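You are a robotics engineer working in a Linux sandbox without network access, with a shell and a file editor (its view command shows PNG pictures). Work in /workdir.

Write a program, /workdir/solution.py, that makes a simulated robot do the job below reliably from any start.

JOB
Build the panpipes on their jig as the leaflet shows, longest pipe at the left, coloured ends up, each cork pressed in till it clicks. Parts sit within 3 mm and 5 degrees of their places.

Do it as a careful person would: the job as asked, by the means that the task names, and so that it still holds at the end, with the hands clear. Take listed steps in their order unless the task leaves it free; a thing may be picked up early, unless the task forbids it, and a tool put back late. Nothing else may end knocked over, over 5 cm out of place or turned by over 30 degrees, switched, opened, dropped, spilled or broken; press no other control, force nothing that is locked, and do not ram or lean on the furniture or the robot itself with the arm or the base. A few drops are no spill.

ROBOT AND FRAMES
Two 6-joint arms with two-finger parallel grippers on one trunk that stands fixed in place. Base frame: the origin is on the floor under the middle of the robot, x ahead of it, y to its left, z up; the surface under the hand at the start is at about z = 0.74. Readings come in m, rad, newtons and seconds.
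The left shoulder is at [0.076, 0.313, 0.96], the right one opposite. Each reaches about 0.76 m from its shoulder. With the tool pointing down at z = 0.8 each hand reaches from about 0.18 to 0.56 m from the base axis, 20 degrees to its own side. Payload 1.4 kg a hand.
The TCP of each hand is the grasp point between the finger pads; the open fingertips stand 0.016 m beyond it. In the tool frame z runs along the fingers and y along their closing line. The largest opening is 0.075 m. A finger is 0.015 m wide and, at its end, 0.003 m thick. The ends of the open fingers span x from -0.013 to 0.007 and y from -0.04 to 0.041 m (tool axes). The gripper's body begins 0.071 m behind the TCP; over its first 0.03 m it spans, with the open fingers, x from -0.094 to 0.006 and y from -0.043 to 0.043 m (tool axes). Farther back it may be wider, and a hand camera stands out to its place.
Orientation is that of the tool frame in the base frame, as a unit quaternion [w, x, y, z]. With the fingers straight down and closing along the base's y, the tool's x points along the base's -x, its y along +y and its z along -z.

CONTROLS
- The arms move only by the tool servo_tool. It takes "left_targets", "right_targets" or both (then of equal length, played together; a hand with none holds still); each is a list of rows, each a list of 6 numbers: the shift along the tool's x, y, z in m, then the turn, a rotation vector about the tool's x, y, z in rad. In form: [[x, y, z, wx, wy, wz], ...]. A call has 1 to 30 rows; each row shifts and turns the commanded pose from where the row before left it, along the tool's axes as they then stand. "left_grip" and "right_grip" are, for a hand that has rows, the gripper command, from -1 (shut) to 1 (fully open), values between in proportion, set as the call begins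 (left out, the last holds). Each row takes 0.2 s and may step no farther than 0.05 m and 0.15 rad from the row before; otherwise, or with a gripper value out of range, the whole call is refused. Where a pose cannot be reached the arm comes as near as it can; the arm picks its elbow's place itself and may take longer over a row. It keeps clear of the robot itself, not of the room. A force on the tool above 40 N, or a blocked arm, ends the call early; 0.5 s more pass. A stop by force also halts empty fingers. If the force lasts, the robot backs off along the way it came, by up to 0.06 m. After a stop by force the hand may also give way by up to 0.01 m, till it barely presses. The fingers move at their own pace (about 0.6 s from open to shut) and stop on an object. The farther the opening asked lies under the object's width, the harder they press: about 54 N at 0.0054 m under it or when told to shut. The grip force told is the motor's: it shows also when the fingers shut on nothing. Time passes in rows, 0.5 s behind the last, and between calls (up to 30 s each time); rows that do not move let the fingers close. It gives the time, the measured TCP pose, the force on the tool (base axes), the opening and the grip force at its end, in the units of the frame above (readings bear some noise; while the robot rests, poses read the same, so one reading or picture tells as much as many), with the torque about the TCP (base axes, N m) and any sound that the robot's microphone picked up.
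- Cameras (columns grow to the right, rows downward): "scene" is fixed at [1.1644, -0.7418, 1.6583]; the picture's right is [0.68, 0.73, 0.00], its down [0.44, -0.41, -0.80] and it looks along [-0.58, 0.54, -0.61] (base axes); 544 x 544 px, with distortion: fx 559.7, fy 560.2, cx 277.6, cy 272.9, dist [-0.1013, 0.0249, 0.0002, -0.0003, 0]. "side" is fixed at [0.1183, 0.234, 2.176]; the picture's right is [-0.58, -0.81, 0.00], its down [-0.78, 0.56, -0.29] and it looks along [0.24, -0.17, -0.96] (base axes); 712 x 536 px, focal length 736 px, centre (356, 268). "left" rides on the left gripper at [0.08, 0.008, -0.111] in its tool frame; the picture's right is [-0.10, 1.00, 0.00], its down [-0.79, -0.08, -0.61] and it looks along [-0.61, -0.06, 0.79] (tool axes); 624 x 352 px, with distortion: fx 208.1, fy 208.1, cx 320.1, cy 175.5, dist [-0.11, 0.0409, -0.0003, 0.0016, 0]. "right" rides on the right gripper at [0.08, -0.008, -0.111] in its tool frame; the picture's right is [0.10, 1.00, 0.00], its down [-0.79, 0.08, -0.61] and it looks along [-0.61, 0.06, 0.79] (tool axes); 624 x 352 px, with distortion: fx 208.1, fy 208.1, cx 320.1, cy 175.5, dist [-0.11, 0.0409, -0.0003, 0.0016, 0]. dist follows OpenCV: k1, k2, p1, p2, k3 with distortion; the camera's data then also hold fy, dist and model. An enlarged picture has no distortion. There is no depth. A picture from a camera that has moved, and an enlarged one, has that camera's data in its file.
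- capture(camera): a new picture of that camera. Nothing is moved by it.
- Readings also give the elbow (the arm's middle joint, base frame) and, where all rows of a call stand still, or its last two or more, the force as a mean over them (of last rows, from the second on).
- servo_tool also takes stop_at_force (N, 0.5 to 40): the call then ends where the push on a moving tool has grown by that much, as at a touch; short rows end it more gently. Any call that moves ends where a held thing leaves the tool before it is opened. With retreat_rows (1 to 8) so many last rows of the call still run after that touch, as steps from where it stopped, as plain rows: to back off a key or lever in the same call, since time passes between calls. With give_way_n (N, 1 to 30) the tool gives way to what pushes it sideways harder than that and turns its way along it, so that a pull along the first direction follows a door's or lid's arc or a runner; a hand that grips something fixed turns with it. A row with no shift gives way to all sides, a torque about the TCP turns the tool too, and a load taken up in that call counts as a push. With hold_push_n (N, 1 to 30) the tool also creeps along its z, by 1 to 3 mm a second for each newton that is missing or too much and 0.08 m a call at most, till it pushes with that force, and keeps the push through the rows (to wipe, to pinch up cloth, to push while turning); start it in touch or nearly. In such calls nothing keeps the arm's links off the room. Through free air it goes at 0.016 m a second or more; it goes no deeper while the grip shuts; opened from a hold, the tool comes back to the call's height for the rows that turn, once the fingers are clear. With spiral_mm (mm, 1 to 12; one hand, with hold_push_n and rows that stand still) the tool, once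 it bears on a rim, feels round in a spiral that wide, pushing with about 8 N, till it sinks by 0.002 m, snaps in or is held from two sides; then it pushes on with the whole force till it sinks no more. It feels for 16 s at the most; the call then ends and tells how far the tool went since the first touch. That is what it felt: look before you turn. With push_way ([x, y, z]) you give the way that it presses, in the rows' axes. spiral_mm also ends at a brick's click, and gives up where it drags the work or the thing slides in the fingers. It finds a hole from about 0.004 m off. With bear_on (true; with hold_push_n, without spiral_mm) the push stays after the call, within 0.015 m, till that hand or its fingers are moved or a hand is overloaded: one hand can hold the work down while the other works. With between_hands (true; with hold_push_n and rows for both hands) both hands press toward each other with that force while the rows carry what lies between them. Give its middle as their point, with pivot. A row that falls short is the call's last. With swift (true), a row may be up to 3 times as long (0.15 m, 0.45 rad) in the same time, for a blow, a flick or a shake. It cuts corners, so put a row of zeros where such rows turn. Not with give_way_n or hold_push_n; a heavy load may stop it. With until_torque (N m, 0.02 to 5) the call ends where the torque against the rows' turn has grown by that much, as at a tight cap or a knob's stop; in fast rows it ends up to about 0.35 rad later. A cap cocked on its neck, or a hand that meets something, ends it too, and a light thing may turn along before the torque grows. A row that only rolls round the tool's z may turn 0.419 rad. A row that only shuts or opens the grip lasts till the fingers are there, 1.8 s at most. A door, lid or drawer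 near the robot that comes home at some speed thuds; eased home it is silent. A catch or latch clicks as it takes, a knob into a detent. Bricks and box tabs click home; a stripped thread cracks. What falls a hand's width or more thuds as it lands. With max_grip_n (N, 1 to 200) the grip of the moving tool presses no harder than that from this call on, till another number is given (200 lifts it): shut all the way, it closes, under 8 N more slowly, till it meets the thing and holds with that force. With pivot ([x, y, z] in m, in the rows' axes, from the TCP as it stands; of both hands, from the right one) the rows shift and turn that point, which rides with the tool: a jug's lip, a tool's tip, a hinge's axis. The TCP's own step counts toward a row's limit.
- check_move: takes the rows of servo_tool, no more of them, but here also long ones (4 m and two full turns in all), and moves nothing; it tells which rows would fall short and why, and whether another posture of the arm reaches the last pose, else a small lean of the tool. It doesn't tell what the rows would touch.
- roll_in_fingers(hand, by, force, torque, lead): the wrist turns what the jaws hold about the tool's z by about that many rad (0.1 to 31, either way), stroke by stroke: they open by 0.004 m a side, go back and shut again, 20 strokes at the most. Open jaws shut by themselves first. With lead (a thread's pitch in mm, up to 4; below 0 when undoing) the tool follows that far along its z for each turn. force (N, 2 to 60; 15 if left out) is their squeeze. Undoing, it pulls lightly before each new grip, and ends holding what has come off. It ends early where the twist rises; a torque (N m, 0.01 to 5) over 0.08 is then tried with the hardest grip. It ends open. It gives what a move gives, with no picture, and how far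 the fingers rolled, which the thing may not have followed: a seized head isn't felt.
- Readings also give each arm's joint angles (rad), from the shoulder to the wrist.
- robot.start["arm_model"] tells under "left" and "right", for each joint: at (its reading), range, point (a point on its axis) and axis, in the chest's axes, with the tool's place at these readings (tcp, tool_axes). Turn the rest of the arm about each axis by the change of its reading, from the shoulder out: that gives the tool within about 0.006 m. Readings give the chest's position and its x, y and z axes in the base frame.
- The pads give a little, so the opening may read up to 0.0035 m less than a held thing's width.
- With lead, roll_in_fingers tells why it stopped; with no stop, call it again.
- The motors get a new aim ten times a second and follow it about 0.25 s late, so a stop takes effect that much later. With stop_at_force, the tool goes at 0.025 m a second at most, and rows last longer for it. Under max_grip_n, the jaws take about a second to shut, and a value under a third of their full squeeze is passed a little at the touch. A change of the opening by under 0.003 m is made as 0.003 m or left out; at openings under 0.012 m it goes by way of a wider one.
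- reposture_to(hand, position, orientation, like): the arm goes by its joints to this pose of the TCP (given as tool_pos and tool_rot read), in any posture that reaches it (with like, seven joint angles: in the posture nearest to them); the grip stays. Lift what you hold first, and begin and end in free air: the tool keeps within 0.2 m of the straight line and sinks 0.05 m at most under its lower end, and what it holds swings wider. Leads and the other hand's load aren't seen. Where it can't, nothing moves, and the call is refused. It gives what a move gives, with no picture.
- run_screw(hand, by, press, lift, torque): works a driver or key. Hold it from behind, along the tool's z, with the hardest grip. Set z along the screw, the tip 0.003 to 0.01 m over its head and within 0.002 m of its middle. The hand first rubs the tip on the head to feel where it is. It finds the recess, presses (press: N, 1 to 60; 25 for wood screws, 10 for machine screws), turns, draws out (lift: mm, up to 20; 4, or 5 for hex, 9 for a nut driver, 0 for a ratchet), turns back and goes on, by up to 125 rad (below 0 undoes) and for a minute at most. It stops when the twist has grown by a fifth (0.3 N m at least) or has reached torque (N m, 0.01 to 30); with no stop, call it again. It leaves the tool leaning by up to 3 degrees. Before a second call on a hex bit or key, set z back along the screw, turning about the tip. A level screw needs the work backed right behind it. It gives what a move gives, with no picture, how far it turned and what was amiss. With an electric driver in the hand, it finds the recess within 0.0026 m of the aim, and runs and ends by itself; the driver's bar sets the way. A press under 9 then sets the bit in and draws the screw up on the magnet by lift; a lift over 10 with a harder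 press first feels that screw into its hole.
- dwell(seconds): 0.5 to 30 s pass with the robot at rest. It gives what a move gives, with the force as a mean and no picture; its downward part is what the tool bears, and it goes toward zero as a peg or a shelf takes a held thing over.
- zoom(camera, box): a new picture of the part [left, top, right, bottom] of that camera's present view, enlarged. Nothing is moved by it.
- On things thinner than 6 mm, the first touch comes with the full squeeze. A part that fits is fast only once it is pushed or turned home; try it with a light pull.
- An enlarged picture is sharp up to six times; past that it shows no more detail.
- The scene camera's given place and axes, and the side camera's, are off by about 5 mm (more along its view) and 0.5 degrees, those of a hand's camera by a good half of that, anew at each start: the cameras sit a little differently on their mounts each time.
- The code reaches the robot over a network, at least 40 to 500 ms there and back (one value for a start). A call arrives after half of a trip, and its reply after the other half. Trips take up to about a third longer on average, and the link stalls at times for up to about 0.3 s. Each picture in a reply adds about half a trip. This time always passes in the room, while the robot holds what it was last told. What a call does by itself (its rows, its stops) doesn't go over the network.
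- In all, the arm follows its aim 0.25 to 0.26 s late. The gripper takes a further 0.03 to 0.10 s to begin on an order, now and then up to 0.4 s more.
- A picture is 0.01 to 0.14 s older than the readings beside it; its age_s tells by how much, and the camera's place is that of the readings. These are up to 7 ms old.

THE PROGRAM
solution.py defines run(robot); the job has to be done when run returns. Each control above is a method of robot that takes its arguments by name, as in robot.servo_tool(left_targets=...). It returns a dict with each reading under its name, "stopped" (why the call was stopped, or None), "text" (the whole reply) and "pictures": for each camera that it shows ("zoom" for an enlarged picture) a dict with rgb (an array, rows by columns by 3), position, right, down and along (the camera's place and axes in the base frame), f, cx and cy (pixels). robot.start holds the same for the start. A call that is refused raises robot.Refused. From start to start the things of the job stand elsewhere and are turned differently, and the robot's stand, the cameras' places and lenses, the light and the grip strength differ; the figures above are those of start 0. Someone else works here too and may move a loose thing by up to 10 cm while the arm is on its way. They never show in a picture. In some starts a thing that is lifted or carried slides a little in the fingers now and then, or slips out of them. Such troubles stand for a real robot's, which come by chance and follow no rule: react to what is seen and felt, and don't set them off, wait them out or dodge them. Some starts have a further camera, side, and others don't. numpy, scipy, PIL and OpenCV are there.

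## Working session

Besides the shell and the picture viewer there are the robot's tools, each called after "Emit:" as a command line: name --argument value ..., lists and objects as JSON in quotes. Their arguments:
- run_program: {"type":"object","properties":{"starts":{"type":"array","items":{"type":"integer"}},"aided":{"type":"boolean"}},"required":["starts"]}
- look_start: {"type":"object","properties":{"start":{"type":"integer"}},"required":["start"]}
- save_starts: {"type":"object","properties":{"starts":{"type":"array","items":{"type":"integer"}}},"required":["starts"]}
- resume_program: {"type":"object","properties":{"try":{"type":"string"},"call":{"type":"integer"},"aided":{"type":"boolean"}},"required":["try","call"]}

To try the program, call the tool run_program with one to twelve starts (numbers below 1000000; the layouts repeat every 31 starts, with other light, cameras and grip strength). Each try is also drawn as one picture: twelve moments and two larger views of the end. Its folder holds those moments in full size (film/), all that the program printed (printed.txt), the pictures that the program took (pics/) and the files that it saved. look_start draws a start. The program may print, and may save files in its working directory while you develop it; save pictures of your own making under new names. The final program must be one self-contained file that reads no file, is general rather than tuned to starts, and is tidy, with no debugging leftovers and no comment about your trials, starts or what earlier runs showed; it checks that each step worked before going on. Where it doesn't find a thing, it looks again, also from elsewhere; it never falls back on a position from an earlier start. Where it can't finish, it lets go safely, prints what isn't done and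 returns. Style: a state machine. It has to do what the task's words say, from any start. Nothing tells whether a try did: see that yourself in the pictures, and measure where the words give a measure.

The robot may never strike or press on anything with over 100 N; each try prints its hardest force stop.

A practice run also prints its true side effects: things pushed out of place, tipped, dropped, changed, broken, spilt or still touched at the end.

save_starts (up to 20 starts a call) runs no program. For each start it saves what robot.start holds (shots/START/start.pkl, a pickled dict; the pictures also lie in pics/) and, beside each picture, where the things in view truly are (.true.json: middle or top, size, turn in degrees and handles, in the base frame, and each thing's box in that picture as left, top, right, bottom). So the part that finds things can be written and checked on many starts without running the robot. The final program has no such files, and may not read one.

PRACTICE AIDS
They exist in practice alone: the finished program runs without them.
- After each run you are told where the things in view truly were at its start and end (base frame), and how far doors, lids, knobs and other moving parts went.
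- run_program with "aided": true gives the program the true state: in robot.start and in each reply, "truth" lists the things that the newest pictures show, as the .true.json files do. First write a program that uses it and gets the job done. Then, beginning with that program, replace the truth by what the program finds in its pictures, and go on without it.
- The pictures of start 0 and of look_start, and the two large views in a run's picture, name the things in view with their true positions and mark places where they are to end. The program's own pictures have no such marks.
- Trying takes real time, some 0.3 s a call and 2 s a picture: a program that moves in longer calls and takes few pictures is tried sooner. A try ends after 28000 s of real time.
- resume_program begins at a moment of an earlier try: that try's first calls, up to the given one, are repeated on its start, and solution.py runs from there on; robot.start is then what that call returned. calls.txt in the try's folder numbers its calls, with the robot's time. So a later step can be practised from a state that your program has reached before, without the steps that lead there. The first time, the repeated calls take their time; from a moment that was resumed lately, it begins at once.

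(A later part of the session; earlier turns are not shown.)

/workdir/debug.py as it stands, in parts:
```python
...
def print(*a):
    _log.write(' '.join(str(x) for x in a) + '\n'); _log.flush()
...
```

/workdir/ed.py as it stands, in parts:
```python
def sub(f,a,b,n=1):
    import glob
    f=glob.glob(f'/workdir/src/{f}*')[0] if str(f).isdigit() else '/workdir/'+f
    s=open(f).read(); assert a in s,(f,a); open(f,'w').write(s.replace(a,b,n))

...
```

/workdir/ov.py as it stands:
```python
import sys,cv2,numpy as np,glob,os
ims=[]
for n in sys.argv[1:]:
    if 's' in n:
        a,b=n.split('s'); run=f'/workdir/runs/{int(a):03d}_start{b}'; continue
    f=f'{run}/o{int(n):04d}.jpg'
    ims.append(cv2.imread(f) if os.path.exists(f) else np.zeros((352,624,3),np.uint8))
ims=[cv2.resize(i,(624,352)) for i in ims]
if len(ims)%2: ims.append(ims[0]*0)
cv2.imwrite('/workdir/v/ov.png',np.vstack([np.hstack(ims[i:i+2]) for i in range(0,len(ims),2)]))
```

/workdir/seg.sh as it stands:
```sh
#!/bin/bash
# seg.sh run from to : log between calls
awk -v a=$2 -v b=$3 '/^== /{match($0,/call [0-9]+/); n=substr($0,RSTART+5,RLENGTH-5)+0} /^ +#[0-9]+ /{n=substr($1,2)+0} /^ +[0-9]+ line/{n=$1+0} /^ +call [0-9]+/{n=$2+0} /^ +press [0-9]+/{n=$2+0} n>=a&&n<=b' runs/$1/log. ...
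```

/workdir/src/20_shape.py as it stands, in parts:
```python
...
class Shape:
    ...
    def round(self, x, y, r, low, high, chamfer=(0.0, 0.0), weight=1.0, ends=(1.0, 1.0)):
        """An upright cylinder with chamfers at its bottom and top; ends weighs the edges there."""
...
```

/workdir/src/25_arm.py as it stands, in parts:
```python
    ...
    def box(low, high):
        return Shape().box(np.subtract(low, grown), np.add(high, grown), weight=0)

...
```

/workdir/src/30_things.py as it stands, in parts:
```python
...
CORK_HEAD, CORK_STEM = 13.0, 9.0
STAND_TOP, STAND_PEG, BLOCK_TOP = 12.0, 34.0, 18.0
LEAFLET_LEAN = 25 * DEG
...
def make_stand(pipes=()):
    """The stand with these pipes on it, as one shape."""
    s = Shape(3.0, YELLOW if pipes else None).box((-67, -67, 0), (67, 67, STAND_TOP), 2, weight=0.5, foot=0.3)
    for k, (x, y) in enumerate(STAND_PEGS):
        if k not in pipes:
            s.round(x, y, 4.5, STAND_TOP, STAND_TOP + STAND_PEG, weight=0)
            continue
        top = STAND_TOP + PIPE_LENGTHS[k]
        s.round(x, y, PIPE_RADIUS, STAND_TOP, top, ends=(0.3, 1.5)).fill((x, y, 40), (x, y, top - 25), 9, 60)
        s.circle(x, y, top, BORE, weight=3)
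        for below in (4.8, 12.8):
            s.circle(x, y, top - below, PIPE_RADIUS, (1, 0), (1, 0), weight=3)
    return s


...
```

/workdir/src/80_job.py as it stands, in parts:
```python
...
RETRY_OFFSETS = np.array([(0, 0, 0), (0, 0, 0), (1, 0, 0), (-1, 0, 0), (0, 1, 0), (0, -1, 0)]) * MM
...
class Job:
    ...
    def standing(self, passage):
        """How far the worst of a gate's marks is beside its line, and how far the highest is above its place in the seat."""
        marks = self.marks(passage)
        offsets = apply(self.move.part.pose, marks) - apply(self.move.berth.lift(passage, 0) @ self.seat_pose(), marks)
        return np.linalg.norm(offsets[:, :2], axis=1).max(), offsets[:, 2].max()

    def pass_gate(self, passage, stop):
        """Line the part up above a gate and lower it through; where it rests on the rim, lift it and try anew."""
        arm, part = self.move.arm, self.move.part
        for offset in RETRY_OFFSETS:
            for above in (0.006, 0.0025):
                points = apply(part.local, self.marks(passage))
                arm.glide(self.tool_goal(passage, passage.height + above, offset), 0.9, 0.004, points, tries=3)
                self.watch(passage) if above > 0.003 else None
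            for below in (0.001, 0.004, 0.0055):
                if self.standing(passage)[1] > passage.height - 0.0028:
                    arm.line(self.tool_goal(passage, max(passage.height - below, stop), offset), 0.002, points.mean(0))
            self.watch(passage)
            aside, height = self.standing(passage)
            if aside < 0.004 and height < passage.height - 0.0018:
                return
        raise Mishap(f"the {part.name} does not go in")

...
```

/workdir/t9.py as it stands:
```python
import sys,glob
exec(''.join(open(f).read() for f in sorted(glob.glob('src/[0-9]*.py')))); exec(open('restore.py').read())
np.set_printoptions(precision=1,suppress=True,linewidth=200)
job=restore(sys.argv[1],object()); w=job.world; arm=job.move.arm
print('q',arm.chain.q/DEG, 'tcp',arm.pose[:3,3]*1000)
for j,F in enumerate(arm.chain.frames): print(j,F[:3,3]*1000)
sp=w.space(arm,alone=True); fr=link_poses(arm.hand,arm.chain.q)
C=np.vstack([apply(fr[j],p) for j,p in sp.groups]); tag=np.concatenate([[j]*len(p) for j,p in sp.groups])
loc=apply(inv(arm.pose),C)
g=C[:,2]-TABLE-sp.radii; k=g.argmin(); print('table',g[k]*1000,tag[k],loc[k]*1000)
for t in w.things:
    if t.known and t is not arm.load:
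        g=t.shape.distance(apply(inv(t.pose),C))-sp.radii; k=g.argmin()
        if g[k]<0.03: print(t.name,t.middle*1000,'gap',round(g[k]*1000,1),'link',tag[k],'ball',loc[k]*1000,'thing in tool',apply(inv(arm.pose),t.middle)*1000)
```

```bash
cd /workdir && cat ed.py && python3 - <<'E'
from ed import *
sub(30,"STAND_TOP, STAND_PEG, BLOCK_TOP = 12.0, 34.0, 18.0","STAND_TOP, STAND_PEG, BLOCK_TOP = 12.0, 25.0, 18.0")
sub(30,".box((-67, -67, 0), (67, 67, STAND_TOP), 2, weight=0.5, foot=0.3)",".box((-70, -70, 0), (70, 70, STAND_TOP), 2, weight=0.5, foot=0.3)")
sub(30,"s.round(x, y, 4.5, STAND_TOP, STAND_TOP + STAND_PEG, weight=0)","s.round(x, y, 5.4, STAND_TOP, STAND_TOP + STAND_PEG, (0, 1), weight=0 if pipes else 1, ends=(0.4, 1))")
sub(80,"""        arm, part = self.move.arm, self.move.part
        for offset in RETRY_OFFSETS:""","""        arm, part = self.move.arm, self.move.part
        through = max(passage.height - 0.0026, 0.47 * passage.height)
        for offset in RETRY_OFFSETS:""")
sub(80,"""            for below in (0.001, 0.004, 0.0055):
                if self.standing(passage)[1] > passage.height - 0.0028:""","""            for below in (0.001, 0.0045, 0.0062):
                if self.standing(passage)[1] > through - 0.001:""")
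sub(80,"if aside < 0.004 and height < passage.height - 0.0018:","if aside < 0.004 and height < through:")
E
./seg.sh 043_start144 728 860 150 | grep -v "^ #.* \(jig\|plain\|pipe \)" | head -120
```

```text
def sub(f,a,b,n=1):
    import glob
    f=glob.glob(f'/workdir/src/{f}*')[0] if str(f).isdigit() else '/workdir/'+f
    s=open(f).read(); assert a in s,(f,a); open(f,'w').write(s.replace(a,b,n))

def between(n,a,b,new):
    import glob
    f=glob.glob(f'/workdir/src/{n}_*.py')[0]; s=open(f).read(); assert s.count(a)==1,(a,s.count(a)); i=s.index(a); j=s.index(b,i+1) if b else len(s)
    open(f,'w').write(s[:i]+new+s[j:])
 #728 cork 0.69/32 [-0.0 -0.1 -0.2 0.0 -0.2 0.0]
 #728 cork 0.68/29 [0.9 0.1 0.2 -0.2 -0.1 -0.1]
 gate 9: part vs seat [-0.2 0. 5. ] turn [ 0.05 0.43 -0.47]
 729 line h=1.5 err [-0.8 -0.2 0.1] turn [ 0.07 0.37 -0.34] F [-0.3 0.1 1.4] gap 17
== release (call 729, 1579s) mem 218/377
 #733 cork 0.81/44 [-0.1 -0.4 0.4 0.3 0.3 -0.0]
 #734 cork 0.66/52 [-0.0 -0.1 0.6 -0.2 -0.7 -0.0]
 #733 cork 0.79/44 [-0.3 0.6 0.8 0.2 0.1 -0.0]
 #734 cork 0.79/56 [-0.0 -0.7 0.8 0.0 0.3 0.0]
 sits 0.9
== choose (call 734, 1586s) mem 218/377
## cork at [ 477.3 -107.7 749. ] cost 6.0 right w18 h-81/t18 -> table [353.6 -67.3 749. ] DETOUR
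== approach (call 734, 1588s) mem 201/377
 #738 cork block 0.95/53 [1.2 0.0 -0.3 0.1 -0.1 0.5]
 #738 cork 0.82/83 [-0.2 -0.1 -0.1 0.0 0.1 0.0]
 follow cork True [-2.0 -0.1 -0.2 22.4 25.3 0.0]
!! MISHAP the fingers have no room at the cork
== choose (call 738, 1603s) mem 201/377
## cork at [411.8 -67.9 749. ] cost 6.2 left w25 h-6/t48 -> table [375.9 100. 749. ] DETOUR
== approach (call 738, 1605s) mem 193/377
 #741 cork block 0.80/264 [0.2 0.0 -0.1 0.1 0.1 0.0]
 #741 cork 0.48/85 [0.2 -0.5 -0.9 2.7 -0.3 -0.0]
 follow cork True [0.0 -0.2 -0.9 2.4 -0.0 0.0]
 742 line err [ 1.5 -0.6 -1.1] turn [ 0.09 0.22 -0.24] F [ 0.7 -0.1 0.8] gap 34
 743 line err [ 0.7 -0.6 -1.6] turn [ 0.45 -0.02 -0.19] F [-0.2 3. 1.1] gap 34
 744 line err [ 0.4 0.2 -1.4] turn [ 0.41 -0.01 0.06] F [ 0. 0. -0.4] gap 34
 #745 cork block 0.76/167 [0.1 -0.0 0.3 0.0 0.1 0.1]
 #745 cork 0.47/84 [0.1 -0.3 0.5 -1.0 0.0 -0.0]
 746 line err [ 0.6 -0.1 1.4] turn [-0.12 -0.24 0.2 ] F [-0.4 0. 1. ] gap 34
 747 line err [ 0.2 0.2 -0.1] turn [-0.02 -0.09 0.22] F [-0.1 -0.3 0.9] gap 34
== grasp (call 747, 1621s) mem 195/377
 748 line err [ 0.2 0.7 -0.2] turn [ 0.03 -0.08 0.31] F [ 0.5 -0.4 0.6] gap 34
 751 line err [ 0. 0.2 -1.6] turn [-0.06 -0.13 -0.03] F [ 0.8 -1.1 -2.1] gap 22
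 752 line err [-0.3 0.1 -0.4] turn [ 0.12 0.05 -0.08] F [-0.7 -0.1 0. ] gap 22
== carry (call 752, 1627s) mem 195/377
 holding h-71/t48 watcher at [ 144.7 -392.9 1116.7]
== insert (call 753, 1633s) mem 195/377
 754 line h=6.0 err [-0.5 -0. 0.3] turn [ 0.23 0.07 -0.04] F [-1.8 -0.2 1.3] gap 22
 755 line h=-1.2 err [ 0.1 -0.9 1.2] turn [-0.14 -0.19 0.01] F [-2.8 1.6 5.4] gap 21
== release (call 755, 1637s) mem 195/377
 #759 cork 0.70/80 [0.6 -1.1 -1.0 15.6 0.4 -0.1]
 follow cork True [0.0 -0.9 -0.9 15.2 0.0 0.0]
 #759 cork 0.76/80 [-0.2 -0.4 -0.0 1.4 0.6 0.0]
== choose (call 759, 1641s) mem 195/377
## cork at [375.1 98.3 749. ] cost 1.7 right w18 h21/t40 -> pipe 7 [458.6 -22.3 841.2] 
== approach (call 759, 1642s) mem 215/377
 #762 cork 0.85/82 [0.1 0.7 -1.0 0.2 0.4 -0.0]
 763 line err [-0.6 0.4 1.7] turn [ 0.35 -0.2 -0.07] F [0.4 1.3 0.6] gap 27
 764 line err [-0.4 -0.2 -0.3] turn [ 0.24 -0.11 -0.1 ] F [ 0.3 -0.4 0.8] gap 27
 #765 cork 0.76/78 [-0.1 0.1 -0.4 0.5 0.0 0.0]
 766 line err [ 1.1 0.5 -0.6] turn [-0.21 -0.31 -0.5 ] F [-1.1 -2.5 1.8] gap 27
 767 line err [-0.1 -0.4 -1. ] turn [ 0.08 -0.2 -0.41] F [ 0.9 2.2 -1.2] gap 27
== grasp (call 767, 1657s) mem 215/377
 768 line err [0.6 0.1 1.2] turn [ 0.09 -0.11 -0.03] F [0.5 0.1 0.6] gap 27
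 771 line err [-0. 0.5 -1.6] turn [0. 0.01 0.06] F [ 1. 2.2 -1.7] gap 17
 772 line err [-0.9 -0. -0.9] turn [0.01 0.01 0.08] F [ 0.5 1.3 -2.1] gap 17
 #773 cork 0.74/37 [-0.0 -0.1 -0.3 -0.4 1.1 -0.1]
== carry (call 773, 1665s) mem 215/377
 #777 cork 0.73/47 [-0.3 0.9 0.1 0.0 -0.1 0.0]
 #778 cork 0.79/57 [-0.2 0.1 0.2 0.1 0.4 -0.1]
 #777 cork 0.67/27 [-0.0 0.1 -0.1 0.3 -0.1 0.1]
 #778 cork 0.82/37 [0.6 -0.2 1.7 -0.2 -0.0 -0.0]
 gate 9: part vs seat [ 0.7 -11.6 26.4] turn [ 0.07 -0.22 0.21]
 holding h-80/t49 watcher at [274.7 33.1 886.2]
== insert (call 778, 1682s) mem 215/377
 779 line h=15.0 err [0.3 0.1 2.2] turn [ 0.23 -0. -0.03] F [ 0.6 -0.7 0.6] gap 17
 780 line h=15.0 err [ 0.1 -0.1 -0. ] turn [0.07 0.2 0.01] F [-2.2 -0.1 0.8] gap 17
 #781 cork 0.75/44 [-0.1 0.2 0.1 -0.1 0.0 0.0]
 #782 cork 0.78/58 [-0.2 0.0 0.8 0.1 0.2 -0.0]
 #781 cork 0.64/26 [0.0 -0.0 -0.0 -0.2 -0.1 -0.0]
 #782 cork 0.75/47 [0.3 0.1 1.3 -0.0 -0.4 0.0]
 gate 9: part vs seat [ 0.4 -0.7 15.4] turn [-0.21 0.26 -0.04]
 783 line h=11.5 err [ 0.7 -0.1 0.1] turn [-0.12 0.15 -0.08] F [ 0.3 -0.3 0.6] gap 17
 784 line h=8.0 err [ 0.2 -0.2 -0.2] turn [-0.12 0.15 -0.06] F [-0.7 0.1 0.9] gap 17
 785 line h=5.0 err [ 0.3 -0. 0.3] turn [-0.05 0.07 -0.04] F [0.6 0.2 0. ] gap 17
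 #786 cork 0.78/47 [-0.1 0.4 0.1 0.1 -0.1 0.0]
 #787 cork 0.81/57 [-0.0 -0.1 0.5 0.1 0.2 -0.0]
 #786 cork 0.70/26 [-0.1 0.0 -0.1 0.0 0.0 0.0]
 #787 cork 0.73/35 [0.2 -0.0 0.7 -0.3 -0.2 -0.0]
 gate 9: part vs seat [ 0.3 -0.5 5.3] turn [-0.16 0.22 -0.1 ]
 788 line h=1.5 err [ 0.4 -0.3 -0. ] turn [-0.25 0.27 -0.12] F [-0.1 0.9 1.7] gap 17
== release (call 788, 1700s) mem 215/377
 #792 cork 0.73/48 [0.1 0.1 0.2 -0.2 -0.0 -0.0]
 #793 cork 0.81/56 [-0.0 -0.0 0.4 0.1 0.2 -0.0]
 #792 cork 0.73/52 [0.5 0.1 -0.0 -0.0 0.1 0.0]
 #793 cork 0.77/57 [0.0 -0.3 1.5 0.0 0.4 0.0]
 follow cork True [0.5 -0.2 1.0 0.0 0.1 -0.0]
 sits 1.1
== choose (call 793, 1704s) mem 215/377
## cork at [ 476.6 -108.4 747.8] cost 8.7 right w25 h-77/t8 -> table [271.6 132.6 749. ] DETOUR
== approach (call 793, 1706s) mem 213/377
 #796 cork block 0.97/83 [0.8 -0.0 0.3 -0.1 0.3 0.5]
 #796 cork 0.79/62 [1.2 0.5 0.8 0.1 0.0 0.0]
 follow cork True [1.1 0.4 0.8 0.0 0.0 0.0]
 797 line err [0.3 0.8 1.5] turn [ 0.01 0.03 -0.03] F [-1.6 -1. 0.6] gap 34
 798 line err [0.3 0.7 0.3] turn [0.04 0.03 0.07] F [0.1 0.4 1.8] gap 34
 #799 cork block 0.96/60 [0.3 -0.3 -0.0 -0.0 0.2 0.1]
 #799 cork 0.73/49 [0.2 0.1 0.2 0.2 -0.0 0.0]
 800 line err [0.3 0.4 0.4] turn [ 0.04 0.16 -0.03] F [-2.1 0.1 4.1] gap 34
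== grasp (call 800, 1720s) mem 213/377
 801 line err [-0.9 2.2 5.4] turn [0.83 0.37 0.23] F [-0.9 -3. 14.4] gap 34
 802 line err [-1.1 1.8 4.8] turn [0.74 0.26 0.2 ] F [-4.4 -4.9 18. ] gap 33
 803 line err [-1.1 1.7 4.3] turn [0.74 0.26 0.2 ] F [-3.3 -6.1 20.6] gap 33
!! MISHAP the fingers did not close on the cork
== recover (call 805, 1726s) mem 213/377
 #811 cork block 1.00/85 [-0.7 0.5 -0.9 -0.4 -0.2 -0.7]
 #811 cork 0.68/98 [0.5 -0.3 -0.3 -0.7 -1.4 0.0]
 follow cork True [-1.4 4.8 -1.7 -22.2 -24.4 0.1]
 #811 cork 0.68/98 BAD [0.1 -0.0 -0.1 -0.1 -0.2 0.0]
== choose (call 811, 1737s) mem 213/377
== search (call 811, 1737s) mem 213/377
 #813 cork block 0.94/227 [1.0 -0.1 0.2 0.0 -0.2 0.1]
 #813 find cork 0.78/99 
 at [ 480.9 -107.5 749. ] yaw 99 1.5s
== choose (call 813, 1743s) mem 213/377
## cork at [ 480.9 -107.5 749. ] cost 6.2 right w18 h-81/t15 -> table [327.9 -34.3 749. ] DETOUR
== approach (call 813, 1744s) mem 213/377
 #815 cork block 0.97/86 [0.0 -0.5 0.7 0.2 0.2 0.5]
 #815 cork 0.73/85 [-0.1 0.1 -0.0 -0.4 -0.1 0.0]
 816 line err [ 0.1 -0.2 2.2] turn [0.04 0.08 0.09] F [ 0.2 -0.4 0.8] gap 27
```

```bash
cd /workdir && ./seg.sh 043_start144 816 875 150 | grep -v "^ #.* \(jig\|plain\|pipe \)" | head -64; grep -A1 "find cork" runs/043_start144/log.txt | grep -v "^--" | sed 's/ sd.*//' | paste - - | head -12; python3 ov.py 43s144 738 741 796 799 811 815
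```

```text
 816 line err [ 0.1 -0.2 2.2] turn [0.04 0.08 0.09] F [ 0.2 -0.4 0.8] gap 27
 817 line err [0. 0. 0.7] turn [0.05 0.24 0.17] F [ 0.3 -0.6 1.6] gap 27
 #818 cork block 0.99/32 [-0.0 -0.1 0.3 -0.2 0.2 0.1]
 #818 cork 0.72/78 [-0.1 0.0 0.1 0.1 0.2 0.0]
 819 line err [-1. 0.9 4.4] turn [ 0.75 0.36 -0.07] F [-1.9 -2.6 8.8] gap 27
 820 line err [-0.8 0.7 3.8] turn [ 0.66 0.43 -0.13] F [ 0. -5.1 11.7] gap 27
 821 line err [-0.8 0.7 3.5] turn [ 0.66 0.43 -0.14] F [-1.2 -6.2 14. ] gap 27
== grasp (call 821, 1759s) mem 213/377
 822 line err [-2.2 2.8 8.7] turn [1.48 0.78 0.18] F [ -1.1 -10.6 21. ] gap 27
!! MISHAP the right arm does not get where it is sent
== recover (call 822, 1761s) mem 213/377
 #826 cork block 0.95/120 [1.0 0.3 0.1 0.2 -0.1 0.2]
 #826 cork 0.70/93 [0.3 0.5 -0.1 -0.3 -0.1 -0.0]
 #826 cork 0.70/93 BAD [0.0 0.2 0.0 -0.3 -0.0 -0.0]
== choose (call 826, 1770s) mem 213/377
== search (call 826, 1770s) mem 213/377
 #828 cork block 0.94/237 [0.1 0.4 -0.4 0.2 0.0 0.0]
 #828 cork 0.38/66 BAD [-0.3 0.5 0.6 -0.3 0.0 0.0]
 #828 find cork 0.67/82 
 at [ 476.8 -138.2 767. ] yaw -93 1.4s
== choose (call 828, 1776s) mem 213/377
## cork at [ 476.8 -138.2 767. ] cost 1.6 right w18 h-93/t35 -> pipe 8 [458.9 -43.4 833. ] 
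== approach (call 828, 1777s) mem 178/377
 #831 cork block 0.94/117 [0.1 0.2 1.3 -0.0 -0.3 0.1]
 #831 cork 0.14/86 BAD [-0.4 -0.0 -4.0 2.4 -0.3 -0.0]
 follow cork False [0.0 0.0 0.0 0.0 0.0 0.0]
!! MISHAP the cork is not where it was
== recover (call 831, 1785s) mem 194/377
== choose (call 831, 1785s) mem 194/377
== search (call 831, 1785s) mem 194/377
 #833 cork block 0.91/357 [-0.2 -0.8 0.0 -0.2 -0.0 -0.2]
 #833 find cork 0.77/93 
 at [ 482. -106.9 749. ] yaw 99 1.9s
== choose (call 833, 1792s) mem 194/377
## cork at [ 482. -106.9 749. ] cost 6.6 right w18 h-81/t18 -> table [289.8 -47. 749. ] DETOUR
== approach (call 833, 1795s) mem 222/377
 #835 cork block 0.99/52 [-0.7 -0.2 -0.3 -0.2 0.1 0.1]
 #835 cork 0.69/77 [0.0 -0.6 -0.3 -0.4 0.4 0.0]
 836 line err [-0.7 -0.1 0.8] turn [ 0.14 -0.24 0.31] F [ 0.7 -0.9 1.3] gap 27
 #837 cork block 0.98/31 [0.2 -0.2 0.2 0.0 -0.1 0.0]
 #837 cork 0.67/76 [-0.0 -0.1 0.2 0.0 0.3 -0.0]
 838 line err [-1.3 1.9 7. ] turn [0.8 0.36 0.32] F [-3. -3.5 8.5] gap 27
 839 line err [-1. 2.2 6.1] turn [1.13 0.39 0.2 ] F [-2.5 -4.7 11.4] gap 27
 840 line err [-1.1 2. 5.6] turn [1.04 0.46 0.14] F [ 0.3 -5. 14.4] gap 27
!! MISHAP the right arm does not get where it is sent
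== recover (call 840, 1809s) mem 222/377
 #843 cork block 0.95/101 [-0.2 0.1 0.6 -0.2 0.2 0.3]
 #843 cork 0.75/90 [0.1 0.2 -0.1 -0.6 -0.1 -0.0]
 #843 cork 0.76/90 [-0.0 0.1 -0.0 -0.5 -0.1 -0.0]
== choose (call 843, 1815s) mem 222/377
## cork at [ 481.2 -107.5 749.1] cost 7.1 right w18 h-81/t15 -> table [ 380.2 -226. 749. ] DETOUR
== approach (call 843, 1818s) mem 201/377
 #845 cork block 0.96/93 [1.1 1.1 0.1 0.1 -0.4 0.1]
 #845 cork 0.70/84 [-0.0 -0.3 -0.0 0.2 -0.0 0.0]
 846 line err [ 0.9 -0.4 1.3] turn [-0.07 0.05 0.01] F [-0.9 0.1 1.7] gap 27
 847 line err [ 0.8 -0.5 0.4] turn [-0.13 0.12 0.14] F [ 0.2 -0.4 0.6] gap 27
 #848 cork block 1.00/35 [0.1 -0.0 0.1 -0.2 -0.1 -0.1]
 #848 cork 0.72/78 [-0.1 -0.1 0.1 0.2 0.1 0.0]
 849 line err [ 0.6 -0.1 -0.1] turn [ 0.04 0.09 -0.13] F [-0.3 -0.4 1.6] gap 27
== grasp (call 849, 1830s) mem 201/377
 850 line err [ 0.2 -0.1 0. ] turn [ 0.05 0.08 -0.05] F [ 0.5 -0.5 -0.1] gap 27
 853 line err [-0.5 -0. -1.7] turn [-0. -0.02 -0.02] F [ 2.1 0.2 -0.4] gap 17
 854 line err [ 0.1 0.5 -1.6] turn [-0. -0.03 -0.02] F [ 0.2 0.6 -1.2] gap 17
 #855 cork 0.53/59 [-0.7 0.3 0.4 0.1 1.6 -0.1]
   #8 find cork block 0.93/383 	      at [ 488.5 -206.8  749. ] yaw 0 14.1s
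   #14 find cork 0.87/87 	      at [ 390.1 -230.8  749. ] yaw 117 2.1s
   #14 find cork 0.84/87 	      at [ 480.3 -287.6  749. ] yaw -77 1.2s
   #14 find cork 0.84/90 	      at [526.9 -81.  749. ] yaw -55 1.0s
   #14 find cork 0.76/84 	      at [ 578.4 -251.   749. ] yaw 107 1.2s
   #14 find cork 0.68/89 	      at [ 588.9 -198.7  749. ] yaw -169 0.8s
   #14 find cork 0.64/100 	      at [ 477.6 -106.5  749. ] yaw 99 1.0s
   #14 find cork 0.71/91 	      at [412.6 -66.1 749. ] yaw -111 0.7s
   #813 find cork 0.78/99 	      at [ 480.9 -107.5  749. ] yaw 99 1.5s
   #828 find cork 0.67/82 	      at [ 476.8 -138.2  767. ] yaw -93 1.4s
   #833 find cork 0.77/93 	      at [ 482.  -106.9  749. ] yaw 99 1.9s
```

View /workdir/v/ov.png

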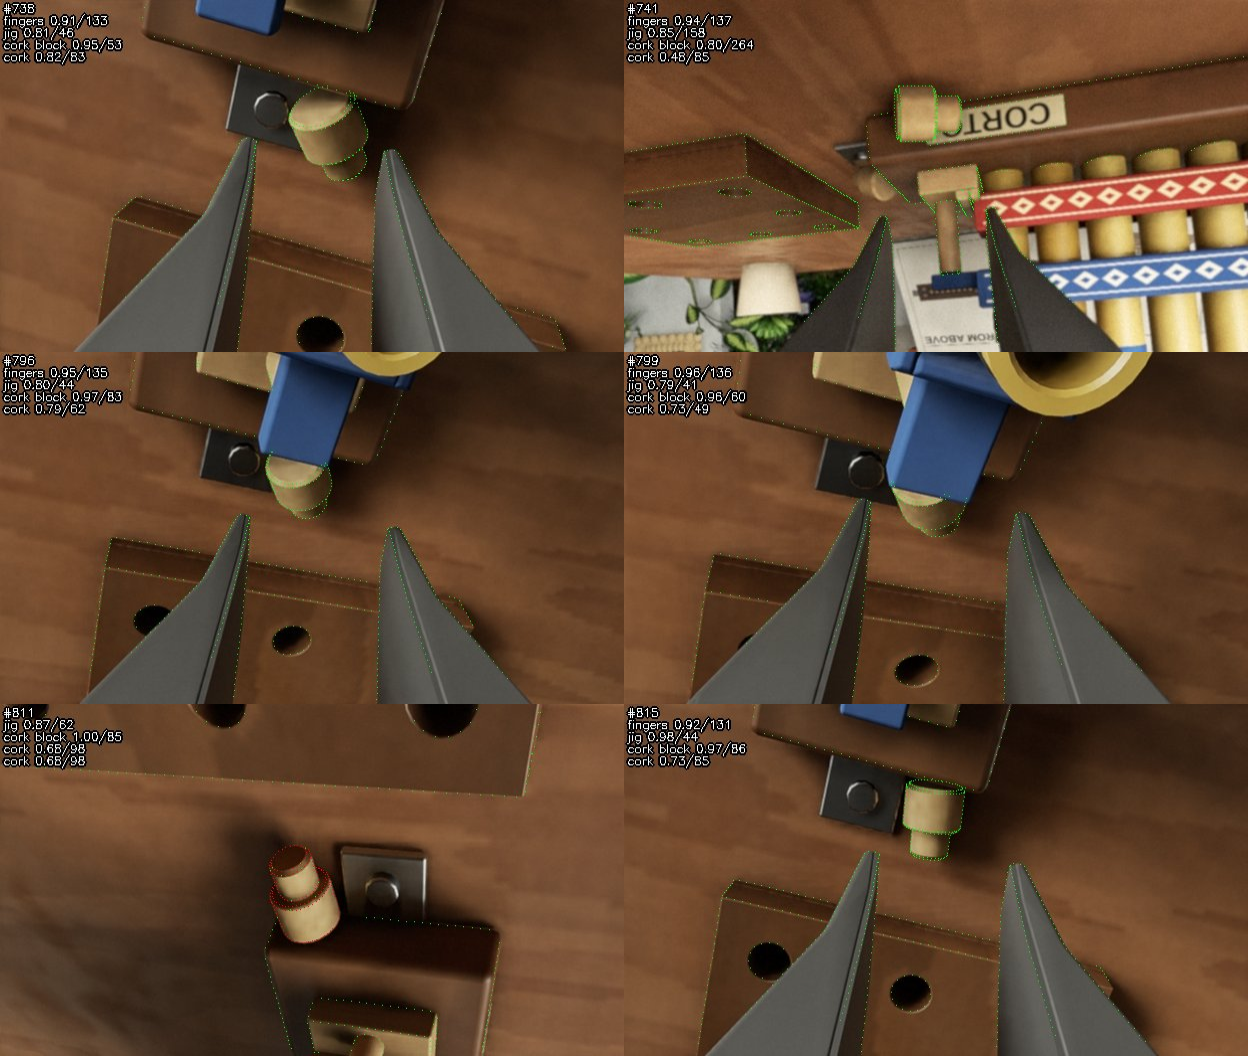

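```bash
cd /workdir && for n in 0805 0822 0840; do python3 t9.py runs/043_start144/ck$n.pkl | grep -v "^[0-5] "; done; python3 - <<'E'
import pickle,numpy as np
np.set_printoptions(precision=2,suppress=True,linewidth=200)
for r in pickle.load(open('runs/043_start144/log.pkl','rb')):
    if r['n'] in (798,800,801,803,817,819,821,822,836,838,840,849,850): print(r['n'],r['force'],r['torque'],'tool F',r['true'][:3,:3].T@r['force'],'T',r['true'][:3,:3].T@r['torque'],r['true'][:3,3]*1000, r['true'][:3,2])
E
cat src/25_arm* | sed -n '/def hand_shape/,$p'
```

```text
q [19.8 45.2 92.4 32.   0.  97. ] tcp [ 483.7 -102.   771. ]
6 [ 483.8 -101.3  770.7]
table 14.564000106588374 6 [-4.8 -1.4 14.7]
jig [458.4  30.2 770.8] gap -0.1 link 6 ball [ 5.6  1.9 14.8] thing in tool [134.5   4.1   4.9]
cork block [ 489.  -209.6  748.9] gap 23.0 link 6 ball [-26.6  -4.2 -10.8] thing in tool [-106.7  -22.    15.4]
pipe 5 [459.   19.8 812.7] gap 16.8 link 6 ball [  86.4    7.4 -116.2] thing in tool [125.4   9.8 -37. ]
pipe 6 [458.7  -1.1 805.3] gap 15.7 link 6 ball [  86.4    7.4 -116.2] thing in tool [104.9   3.7 -31.1]
pipe 7 [458.8 -22.3 800.7] gap 21.2 link 6 ball [  86.4   -8.6 -116.1] thing in tool [ 84.1  -1.6 -27.9]
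strap band [458.   29.8 810. ] gap 21.0 link 6 ball [  0.7  -9.3 -30.6] thing in tool [135.3  10.5 -33.8]
cork [458.8  19.9 867.9] gap 11.0 link 6 ball [  86.4    7.4 -116.2] thing in tool [127.2  19.2 -91.3]
cork [458.3  -1.1 853.3] gap 3.0 link 6 ball [  86.4    7.4 -116.2] thing in tool [106.3  11.7 -78.4]
cork [ 476.8 -108.   749.4] gap 0.9 link 6 ball [-4.8 -1.4 14.7] thing in tool [ -4.9 -11.7  19.7]
cork [459.1 -22.6 844.1] gap 8.1 link 6 ball [  86.4   -8.6 -116.1] thing in tool [ 85.    6.3 -70.7]
q [13.9 52.8 81.7 44.6 16.5 94.7] tcp [ 478.9 -104.6  769.1]
6 [ 479.2 -103.9  769.7]
table 12.684140939980995 6 [-4.6 15.5 14. ]
jig [458.4  30.3 770.8] gap -2.4 link 6 ball [ 5.7 15.5 14. ] thing in tool [131.3   1.5  37.4]
cork block [ 488.5 -209.8  748.9] gap 13.5 link 6 ball [-26.6 -17.3 -11.4] thing in tool [-106.8   -7.2  -10.6]
cork [ 481.1 -107.5  749. ] gap 4.1 link 6 ball [-4.6 15.5 14. ] thing in tool [-8.8  1.9 18.4]
q [13.6 61.8 63.6 63.6 17.  94.3] tcp [ 481.9 -105.1  772.9]
6 [ 481.9 -104.8  773.5]
table 14.192506371707717 6 [-4.9 15.  13.9]
jig [458.5  30.3 770.7] gap -1.2 link 6 ball [ 5.5 15.  13.9] thing in tool [131.3  -0.7  40.5]
cork block [ 488.3 -210.3  749. ] gap 15.9 link 6 ball [-34.7  19.9 -20.4] thing in tool [-107.7   -6.3   -4.6]
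strap band [458.1  29.9 810. ] gap 29.1 link 6 ball [  2.1 -20.2 -20.5] thing in tool [141.7  -8.1   3.4]
cork [ 481.1 -107.5  749. ] gap 4.4 link 6 ball [-4.9 15.  13.9] thing in tool [-8.7  3.1 22.2]
798 [0.1 0.4 1.8] [-0.05  0.05  0.  ] tool F [ 0.41  0.42 -1.75] T [ 0.06 -0.04 -0.  ] [ 473.02 -105.14  786.68] [ 0.12  0.05 -0.99]
800 [-2.1  0.1  4.1] [-0.04  0.02 -0.02] tool F [ 0.67 -1.48 -4.31] T [ 0.03 -0.04  0.02] [ 473.06 -105.46  773.93] [ 0.12  0.05 -0.99]
801 [-0.9 -3.  14.4] [-0.07 -0.03 -0.06] tool F [ -2.16   0.31 -14.57] T [-0.02 -0.08  0.05] [ 471.82 -103.6   771.97] [ 0.12  0.07 -0.99]
803 [-3.3 -6.1 20.6] [ 0.09 -0.06 -0.06] tool F [ -4.42  -1.87 -21.2 ] T [-0.08  0.07  0.07] [ 471.63 -104.08  770.84] [ 0.12  0.07 -0.99]
817 [ 0.3 -0.6  1.6] [-0.01  0.08 -0.01] tool F [-0.2   0.19 -1.71] T [0.08 0.   0.03] [ 481.05 -107.43  781.13] [-0.05  0.26 -0.97]
819 [-1.9 -2.6  8.8] [-0.01 -0.04 -0.01] tool F [ 0.21 -2.32 -9.08] T [-0.04 -0.02 -0.  ] [ 480.05 -106.5   771.82] [-0.05  0.27 -0.96]
821 [-1.2 -6.2 14. ] [ 0.02 -0.02  0.  ] tool F [ -1.92  -2.23 -15.07] T [-0.02  0.02 -0.01] [ 480.24 -106.69  770.95] [-0.05  0.27 -0.96]
822 [ -1.1 -10.6  21. ] [ 0.04  0.05 -0.09] tool F [ -3.87  -2.99 -23.04] T [0.02 0.05 0.1 ] [ 478.9  -104.62  769.14] [-0.05  0.28 -0.96]
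836 [ 0.7 -0.9  1.3] [0.03 0.02 0.03] tool F [-0.61  0.32 -1.59] T [ 0.02  0.03 -0.03] [ 482.39 -107.18  781.12] [-0.2   0.23 -0.95]
838 [-3.  -3.5  8.5] [ 0.05 -0.01 -0.03] tool F [-0.72 -4.99 -8.25] T [-0.02  0.05  0.02] [ 481.72 -105.16  774.31] [-0.21  0.24 -0.95]
840 [ 0.3 -5.  14.4] [ 0.02 -0.01 -0.04] tool F [ -0.87  -3.08 -14.91] T [-0.02  0.02  0.03] [ 481.92 -105.13  772.94] [-0.21  0.25 -0.95]
849 [-0.3 -0.4  1.6] [0.01 0.01 0.04] tool F [ 0.08 -0.36 -1.64] T [ 0.02  0.01 -0.04] [ 481.66 -107.53  767.49] [-0.04  0.26 -0.97]
850 [ 0.5 -0.5 -0.1] [ 0.01 -0.01  0.04] tool F [-0.58  0.42 -0.05] T [-0.    0.01 -0.04] [ 481.26 -107.57  760.58] [-0.04  0.26 -0.97]
def hand_shape(gap):
    """The gripper with its fingers gap mm apart, in the tool frame."""
    s = Shape(1.5)
    slope = unit([-1, 0, 1])
    for e in (-1, 1):
        cuts = [np.array([(x, e * (gap / 2 + y), z) for x in (FINGER_FRONT, back) for y in (inner, outer)])
                for z, back, inner, outer in FINGER_CUTS]
        for near, far in zip(cuts, cuts[1:]):
            s.hull(np.vstack([near, far]))
        for near, far in zip(cuts[:2], cuts[1:3]):
            s.line(near[1], far[1], EX, unit([0, e, 0.3]))
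            s.line(near[0], far[0], EX, -e * EY, weight=0.3)
            s.line(near[2], far[2], -e * EY, slope, weight=0.6)
        s.line(cuts[0][0], cuts[0][1], EX, EZ, weight=4)
        s.line(cuts[0][0], cuts[0][2], -e * EY, EZ)
        heights, backs, inners, outers = np.array(FINGER_CUTS[::-1]).T
        for z in (14.4, 11, 7, 2, -4, -11, -20, -31, -46):
            back, inner, outer = (np.interp(z, heights, v) for v in (backs, inners, outers))
            r, y = (outer - inner) / 2, e * (gap / 2 + (inner + outer) / 2)
            s.fill((back + 1.2 * r, y, z), (FINGER_FRONT - r, y, z), r, 2.3 * r)
        s.fill((-82, e * (gap / 2 + 18), -60), (-4, e * (gap / 2 + 18), -60), 12, 20)
    s.box((-94, -46, -100), (6, 46, -62), weight=0).fill((-79, -31, -80), (-9, 31, -80), 18, 31)
    s.round(-44, 0, 32, -200, -100, weight=0).fill((-44, 0, -120), (-44, 0, -180), 35, 30)
    return s


def make_links(grown=0):
    """Rough bodies of the upper arm, the forearm and the wrist, by the number of their joint."""
    def box(low, high):
        return Shape().box(np.subtract(low, grown), np.add(high, grown), weight=0)

    return {1: box((-35, -42, -30), (35, 42, 295)).fill((0, 0, 60), (0, 0, 264), 48, 52),
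            2: box((-30, -40, 15), (275, 40, 92)).fill((20, 0, 52), (245, 0, 52), 46, 45),
            3: box((-32, -40, -32), (108, 40, 92)).fill((0, 0, 5), (74, 0, 55), 44, 74)}


LINKS, LINK_BULKS = make_links(), make_links(14)
CAMERA_STALK = Shape().box((-15, -14, -128), (96, 14, -100), weight=0)
CAMERA_STALK.fill((0, 0, -116), (60, 0, -116), 10, 15).fill((85, -8, -117), (85, 8, -117), 21, 16)
HAND_BULK = Shape().box((-94, -66, -200), (8, 66, -45), weight=0).box((-50, -48, -45), (8, 48, TIP), weight=0)
TRUNK = Shape().box((-150, -420, 700), (175, 420, 870), weight=0).round(0, 0, 45, 870, 2000, weight=0)
# The arms keep within a fence round the work area: what stands in the room beyond it is not looked at.
FENCE = [Shape().box(low, high, weight=0) for low, high in
         (((-500, -900, 0), (900, -575, 2000)), ((-500, 680, 0), (900, 900, 2000)), ((790, -900, 0), (1200, 900, 2000)))]
FIXED_BODIES = [(shape, np.eye(4)) for shape in [TRUNK] + FENCE]
```

```bash
cd /workdir && sed -n 1,229p src/60_planning*
```

```text
# ---------------------------------------------------------------- clearance and paths

FAR = 0.03
TRAVEL_MARGIN, CLUTTER_HEIGHT = 0.014, 0.018


class Space:
    """The free space of one arm, with its fingers at each of the gaps (mm) and, maybe, a load (shape, pose in the tool)."""

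    def __init__(self, chain, bodies, gaps, load=None, shunned=()):
        self.hand, self.reach, self.shunned = chain.hand, chain.reach, shunned
        self.bodies = [(shape, inv(T), apply(T, shape.corners())) for shape, T in bodies]
        on_tool = np.unique(np.vstack([hand_shape(int(gap)).balls for gap in gaps] + [CAMERA_STALK.balls]), axis=0)
        own = len(on_tool)
        if load:
            on_tool = np.vstack([on_tool, np.c_[apply(load[1], load[0].balls[:, :3]), load[0].balls[:, 3]]])
        slack = 0.035 * np.maximum(np.linalg.norm(on_tool[:, :3] - EZ * TIP * MM, axis=1) - 0.02, 0)
        slack[own:] *= 0.3
        self.groups = [(6, on_tool[:, :3])] + [(j, s.balls[:, :3]) for j, s in LINKS.items() if j > 1]
        self.radii = np.concatenate([on_tool[:, 3] + slack] + [s.balls[:, 3] + 0.008 for j, s in LINKS.items() if j > 1])

    def clearance(self, qs, floor=TABLE):
        """For each row of joint angles: the least distance from the floor and the bodies, up to FAR."""
        if len(qs) > 1000:
            return np.concatenate([self.clearance(rows, floor) for rows in np.array_split(qs, len(qs) // 500)])
        frames = link_poses(self.hand, qs)
        centres = np.concatenate([apply(frames[j], points) for j, points in self.groups], 1)
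        gaps = centres[..., 2] - floor - self.radii
        x, y, z = np.moveaxis(centres, -1, 0).astype(np.float32)
        reach = np.float32(self.radii + FAR)
        for shape, back, corners in self.bodies:
            low, high = np.float32(corners.min(0)), np.float32(corners.max(0))
            rows, balls = np.nonzero((z < high[2] + reach) & (x > low[0] - reach) & (x < high[0] + reach)
                                     & (y > low[1] - reach) & (y < high[1] + reach))
            if len(rows):
                distance = shape.distance(apply(back, centres[rows, balls])) - self.radii[balls]
                gaps[rows, balls] = np.minimum(gaps[rows, balls], distance)
        return np.minimum(gaps.min(1), FAR)

    def cost(self, poses, way, wanted=0.004, least=0.0008):
        """How awkward each tool pose (..., 4, 4) is, moved by each motion of the way; infinite where it can't be done.

        Awkward are joints near their ends, a hand that comes from the other arm's side, little clearance, and shunned poses.
        """
        lifted = way[:, None] @ poses.reshape(-1, 4, 4)
        qs, room = self.reach(lifted)
        room = room.min(0)
        cost = np.where((room > 2.5 * DEG) & (lifted[0, :, 2, 2] < 0.2), 3 * np.maximum(1 - room / (14 * DEG), 0) ** 2, np.inf)
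        cost += 4 * np.maximum(np.abs(qs[0, :, 4]) - 55 * DEG, 0)
        cost += 2 * np.maximum(SIDE[self.hand] * lifted[0, :, 1, 2] - 0.3, 0)
        for T in self.shunned:
            cost += np.exp(-(((lifted[-1] - T) / (0.5, 0.5, 0.5, 0.03)) ** 2).sum((1, 2)))
        free = np.full(len(cost), FAR)
        for level in qs:
            index = np.flatnonzero(np.isfinite(cost) & (free > least))
            if len(index):
                free[index] = np.minimum(free[index], self.clearance(level[index]))
        return np.where(free > least, cost + 4 * np.maximum(1 - free / wanted, 0) ** 2, np.inf).reshape(poses.shape[:-2])

    def way_up(self, q, floor=TABLE + CLUTTER_HEIGHT):
        """Rows of joint angles that lead straight up from q, as far as that brings the arm into the clear."""
        T = link_poses(self.hand, q)[6]
        qs, room = self.reach(np.array([raised(T, 0.01 * k) for k in range(19)]))
        free = np.minimum(self.clearance(qs, floor), TRAVEL_MARGIN)
        usable = np.cumprod((free > min(free[0] - 0.001, 0.003)) & (room > min(room[0] - 1e-6, DEG)))
        return [q] + list(qs[1:1 + np.argmax(np.where(usable, free - 0.0001 * np.arange(len(qs)), -1))])

    def path(self, start, goal):
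        """Joint-space corners of a free way from start to goal, or None. It leaves and enters narrow places vertically."""
        out, into = self.way_up(start), self.way_up(goal)
        between = self._link(out[-1], into[-1])
        return out[:-1] + between + into[-2::-1] if between else self._link(start, goal)

    def _link(self, start, goal):
        """A free way that may pass closer near its ends."""
        ends, floor = np.array([start, goal]), TABLE + CLUTTER_HEIGHT
        end_points = link_poses(self.hand, ends)[6][:, :3, 3]
        end_free = self.clearance(ends, floor)

        def free_share(a, b):
            shares = np.linspace(0, 1, int(np.abs(b - a).max() / 0.02) + 2)[1:]
            qs = a + shares[:, None] * (b - a)
            away = np.linalg.norm(link_poses(self.hand, qs)[6][:, None, :3, 3] - end_points, axis=-1)
            needed = np.minimum((end_free - 0.001 + 0.15 * away).min(1), TRAVEL_MARGIN)
            blocked = np.flatnonzero(self.clearance(qs, floor) < needed)
            return 1.0 if not len(blocked) else 0.8 * shares[blocked[0]] - 0.8 * shares[0]

        corners = [start, goal] if free_share(start, goal) == 1 else self._grow_trees(start, goal, free_share)
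        for _ in range(2 if corners and len(corners) > 2 else 0):
            dense = [a + (b - a) * t for a, b in zip(corners, corners[1:]) for t in (0, 1 / 3, 2 / 3)] + [corners[-1]]
            corners, k = [dense[0]], 0
            while k < len(dense) - 1:
                k = next(j for j in range(len(dense) - 1, k, -1) if j == k + 1 or free_share(dense[k], dense[j]) == 1)
                corners.append(dense[k])
        return corners

    def _grow_trees(self, start, goal, free_share):
        trees = [[[start]], [[goal]]]
        low = np.minimum(JOINT_LOW + 0.12, np.minimum(start, goal))
        high = np.maximum(JOINT_HIGH - 0.12, np.maximum(start, goal))

        def grow(tree, target):
            branch = min(tree, key=lambda b: norm((b[-1] - target) * [1, 1, 0.8, 0.5, 0.4, 0.3]))
            share = free_share(branch[-1], target)
            if share > 0:
                tree.append(branch + [branch[-1] + share * (target - branch[-1])])
            return share

        for turn in range(800):
            mine, other = trees[turn % 2], trees[1 - turn % 2]
            upward = np.array([0, -0.5, 0.15, 0, 0, 0]) * RANDOM.random()
            target = start + (goal - start) * RANDOM.uniform(-0.1, 1.1, 6) + upward + RANDOM.normal(size=6) * (0.1 + turn / 800)
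            if grow(mine, np.clip(target, low, high)) > 0 and grow(other, mine[-1][-1]) == 1:
                return trees[0][-1] + trees[1][-1][-2::-1]
        return None


# ---------------------------------------------------------------- parts, their grips and their berths

TIP_CORNERS = np.array([[FINGER_FRONT, 0, TIP], [FINGER_BACK, 0, TIP]])
ROUND_TURNS, HALF_TURNS = spins(EZ, np.arange(36) * 10 * DEG), spins(EZ, [0, np.pi])
QUARTER = spins(EZ, np.pi / 2)
ON_SIDE = raised(spins(EY, -np.pi / 2), PIPE_RADIUS * MM)


def propped(rest, length):
    """A long thing's rest, about its middle and along y, with one end or the other up on something."""
    return [raised(spins(EX, e * np.arcsin(height / length)) @ rest, height / 2 * MM) for e in (-1, 1) for height in (16, 30)]


def on_plates(*rests):
    """These rests on the table, on the pipe stand and on the cork block."""
    return [raised(rest, height * MM) for rest in rests for height in (0, STAND_TOP, BLOCK_TOP)]


def tip_grip(tilt, point, overlap, reach):
    """The tool's pose on a part: the fingertips go overlap mm below the point and reach mm beyond it."""
    R = tool_rotation(0, tilt * DEG)
    corners = TIP_CORNERS @ R.T
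    side = 1 if tilt >= 0 else -1
    offset = [side * (reach - (side * corners[:, 0]).max()), 0, -overlap - corners[:, 2].min()]
    return pose(R, (np.array(point) + offset) * MM)


def lying_grip(middle, heading, tilt, reach=6, lean=0):
    """The tool's pose on a round part that lies on its side, at middle mm along its axis."""
    return (raised(spins(EY, np.pi / 2), middle * MM) @ spins(EZ, heading * DEG) @ spins(EX, lean * DEG)
            @ tip_grip(tilt, (0, 0, 0), 5.5 - abs(lean) / 4, reach))


class Grips:
    """Grips of one width (mm): tool poses in the part's frame, by grip and by turn, with a price for each grip.

    A rough grip may twist the part: it will only do to move the part to a handier place.
    """

    def __init__(self, width, grips, turns, rough=False):
        poses, self.prices = (np.array(column) for column in zip(*grips))
        self.width, self.turns, self.rough, self.holds = width, turns, rough, turns[None] @ poses[:, None]

    def gaps(self, play):
        """The openings at which the fingers need room: shut on the part, and opened by the play."""
        return self.width - 2, self.width + play

    def fits(self, gap):
        """Whether the fingers' opening agrees with holding the part."""
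        return self.width - (11 if self.rough else 4) <= gap <= self.width + 2


class Part(Thing):
    """A thing to be built in, by the first kind of its grips."""

    def __init__(self, name, shape, yaws, rests, step, grips):
        super().__init__(name, shape, yaws, rests, step)
        self.grips, self.clicked, self.presses = grips, False, 0

    @property
    def placed(self):
        return self.berth is not None and self.berth.final


def new_band(name, shape):
    across = [(QUARTER @ tip_grip(tilt, (along, 0, 0), 5, 6), abs(along) / 80 + abs(tilt - 10) / 80)
              for along in (-79, -68, -45, -22, 0, 22, 45, 68, 79) for tilt in (-35, -25, -12, 0, 15, 25, 35, 43, 50)]
    end_wall = [(shift((0, (BAND_LENGTH - BAND_WALL) / 2 * e * MM, 0)) @ tip_grip(tilt, (0, 0, 0), -1.2, 6 + tilt / 24), 1.5)
                for e in (-1, 1) for tilt in (0, 20, 35, 45, 51)]
    side_wall = [(shift(((BAND_WIDTH - BAND_WALL) / 2 * e * MM, 0, 4 * MM)) @ spins(EY, e * lean * DEG) @ QUARTER
                  @ tip_grip(tilt, (along, 0, 0), 5, 6), 1.0 + lean / 15 + abs(along) / 150)
                 for e in (-1, 1) for lean in (0, 12, 22, 32) for along in (-62, 0, 62) for tilt in (-30, -15, 0, 20, 35, 48)]
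    flat, on_side = shift(EZ * BAND_HEIGHT / 2 * MM), raised(spins(EY, [np.pi / 2, -np.pi / 2]), BAND_WIDTH / 2 * MM)
    return Part(name, shape, range(0, 180, 4), [flat, *on_side, *propped(flat, BAND_LENGTH)], 0.005,
                [Grips(BAND_WIDTH, across, HALF_TURNS), Grips(BAND_WALL, end_wall + side_wall, HALF_TURNS, rough=True)])


def new_pipe(k):
    """A pipe. Grips are dear in which the hand's camera looks down its bore, and so can't see its lower end."""
    length = PIPE_LENGTHS[k]
    top = [(tip_grip(tilt, (0, 0, length), overlap, 6.3), price + abs(tilt) / 90 + 2.5 * (25 < tilt < 40))
           for tilt in (-75, -60, -45, -30, -15, 0, 12, 21, 30, 37, 45, 52, 60, 75) for overlap, price in ((13, 0.7), (20, 0.0))]
    side = [(lying_grip(share * length, heading, tilt), 1.0 + abs(share - 0.5))
            for share in (0.12, 0.3, 0.5, 0.7, 0.88) for heading in (0, 180) for tilt in (-25, 0, 25, 45)]
    lying = QUARTER @ ON_SIDE @ shift(-EZ * length / 2 * MM)
    return Part(f"pipe {k + 1}", PIPES[k], range(0, 360, 5), on_plates(lying, np.eye(4)) + propped(lying, length), 0.005,
                [Grips(2 * PIPE_RADIUS, top, ROUND_TURNS), Grips(2 * PIPE_RADIUS, side, ROUND_TURNS)])


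@functools.lru_cache(maxsize=1)
def cork_grips():
    head = [(tip_grip(tilt, (0, 0, CORK_HEAD), 11.5 - max(-tilt - 45, 0) / 10, 6.0), abs(tilt) / 90)
            for tilt in (-70, -60, -50, -45, -30, -15, 0, 15, 30, 45, 55, 65, 75, 90)]
    across = [(lying_grip(CORK_HEAD / 2, heading, tilt), 0.3) for heading in (0, 180) for tilt in (-30, -15, 0, 15, 30, 45)]
    across += [(spins(EX, np.pi) @ tip_grip(tilt, (0, 0, 0), 9.5, 6.0), 1.0) for tilt in (-25, 0, 25, 45)]
    askew = [(lying_grip(CORK_HEAD / 2 if abs(np.sin(heading * DEG)) < 0.4 else 2, heading, tilt, reach, lean),
              2.5 + abs(reach - 6) / 4 + abs(lean) / 12)
             for heading in range(0, 360, 15) for tilt in (-20, 0, 12, 24, 36, 48) for reach in (3, 6, 9) for lean in (-20, -10, 0, 10, 20)]
    return [Grips(2 * PIPE_RADIUS, head, ROUND_TURNS), Grips(2 * PIPE_RADIUS, across, ROUND_TURNS),
            Grips(25, askew, HALF_TURNS[:1], rough=True)]


def new_cork():
    rests = on_plates(ON_SIDE, raised(spins(EX, np.pi), CORK_HEAD * MM)) + [shift(EZ * CORK_STEM * MM)]
    return Part("cork", CORK, range(0, 360, 20), rests, 0.003, cork_grips())


Gate = collections.namedtuple("Gate", "height marks stance")
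```

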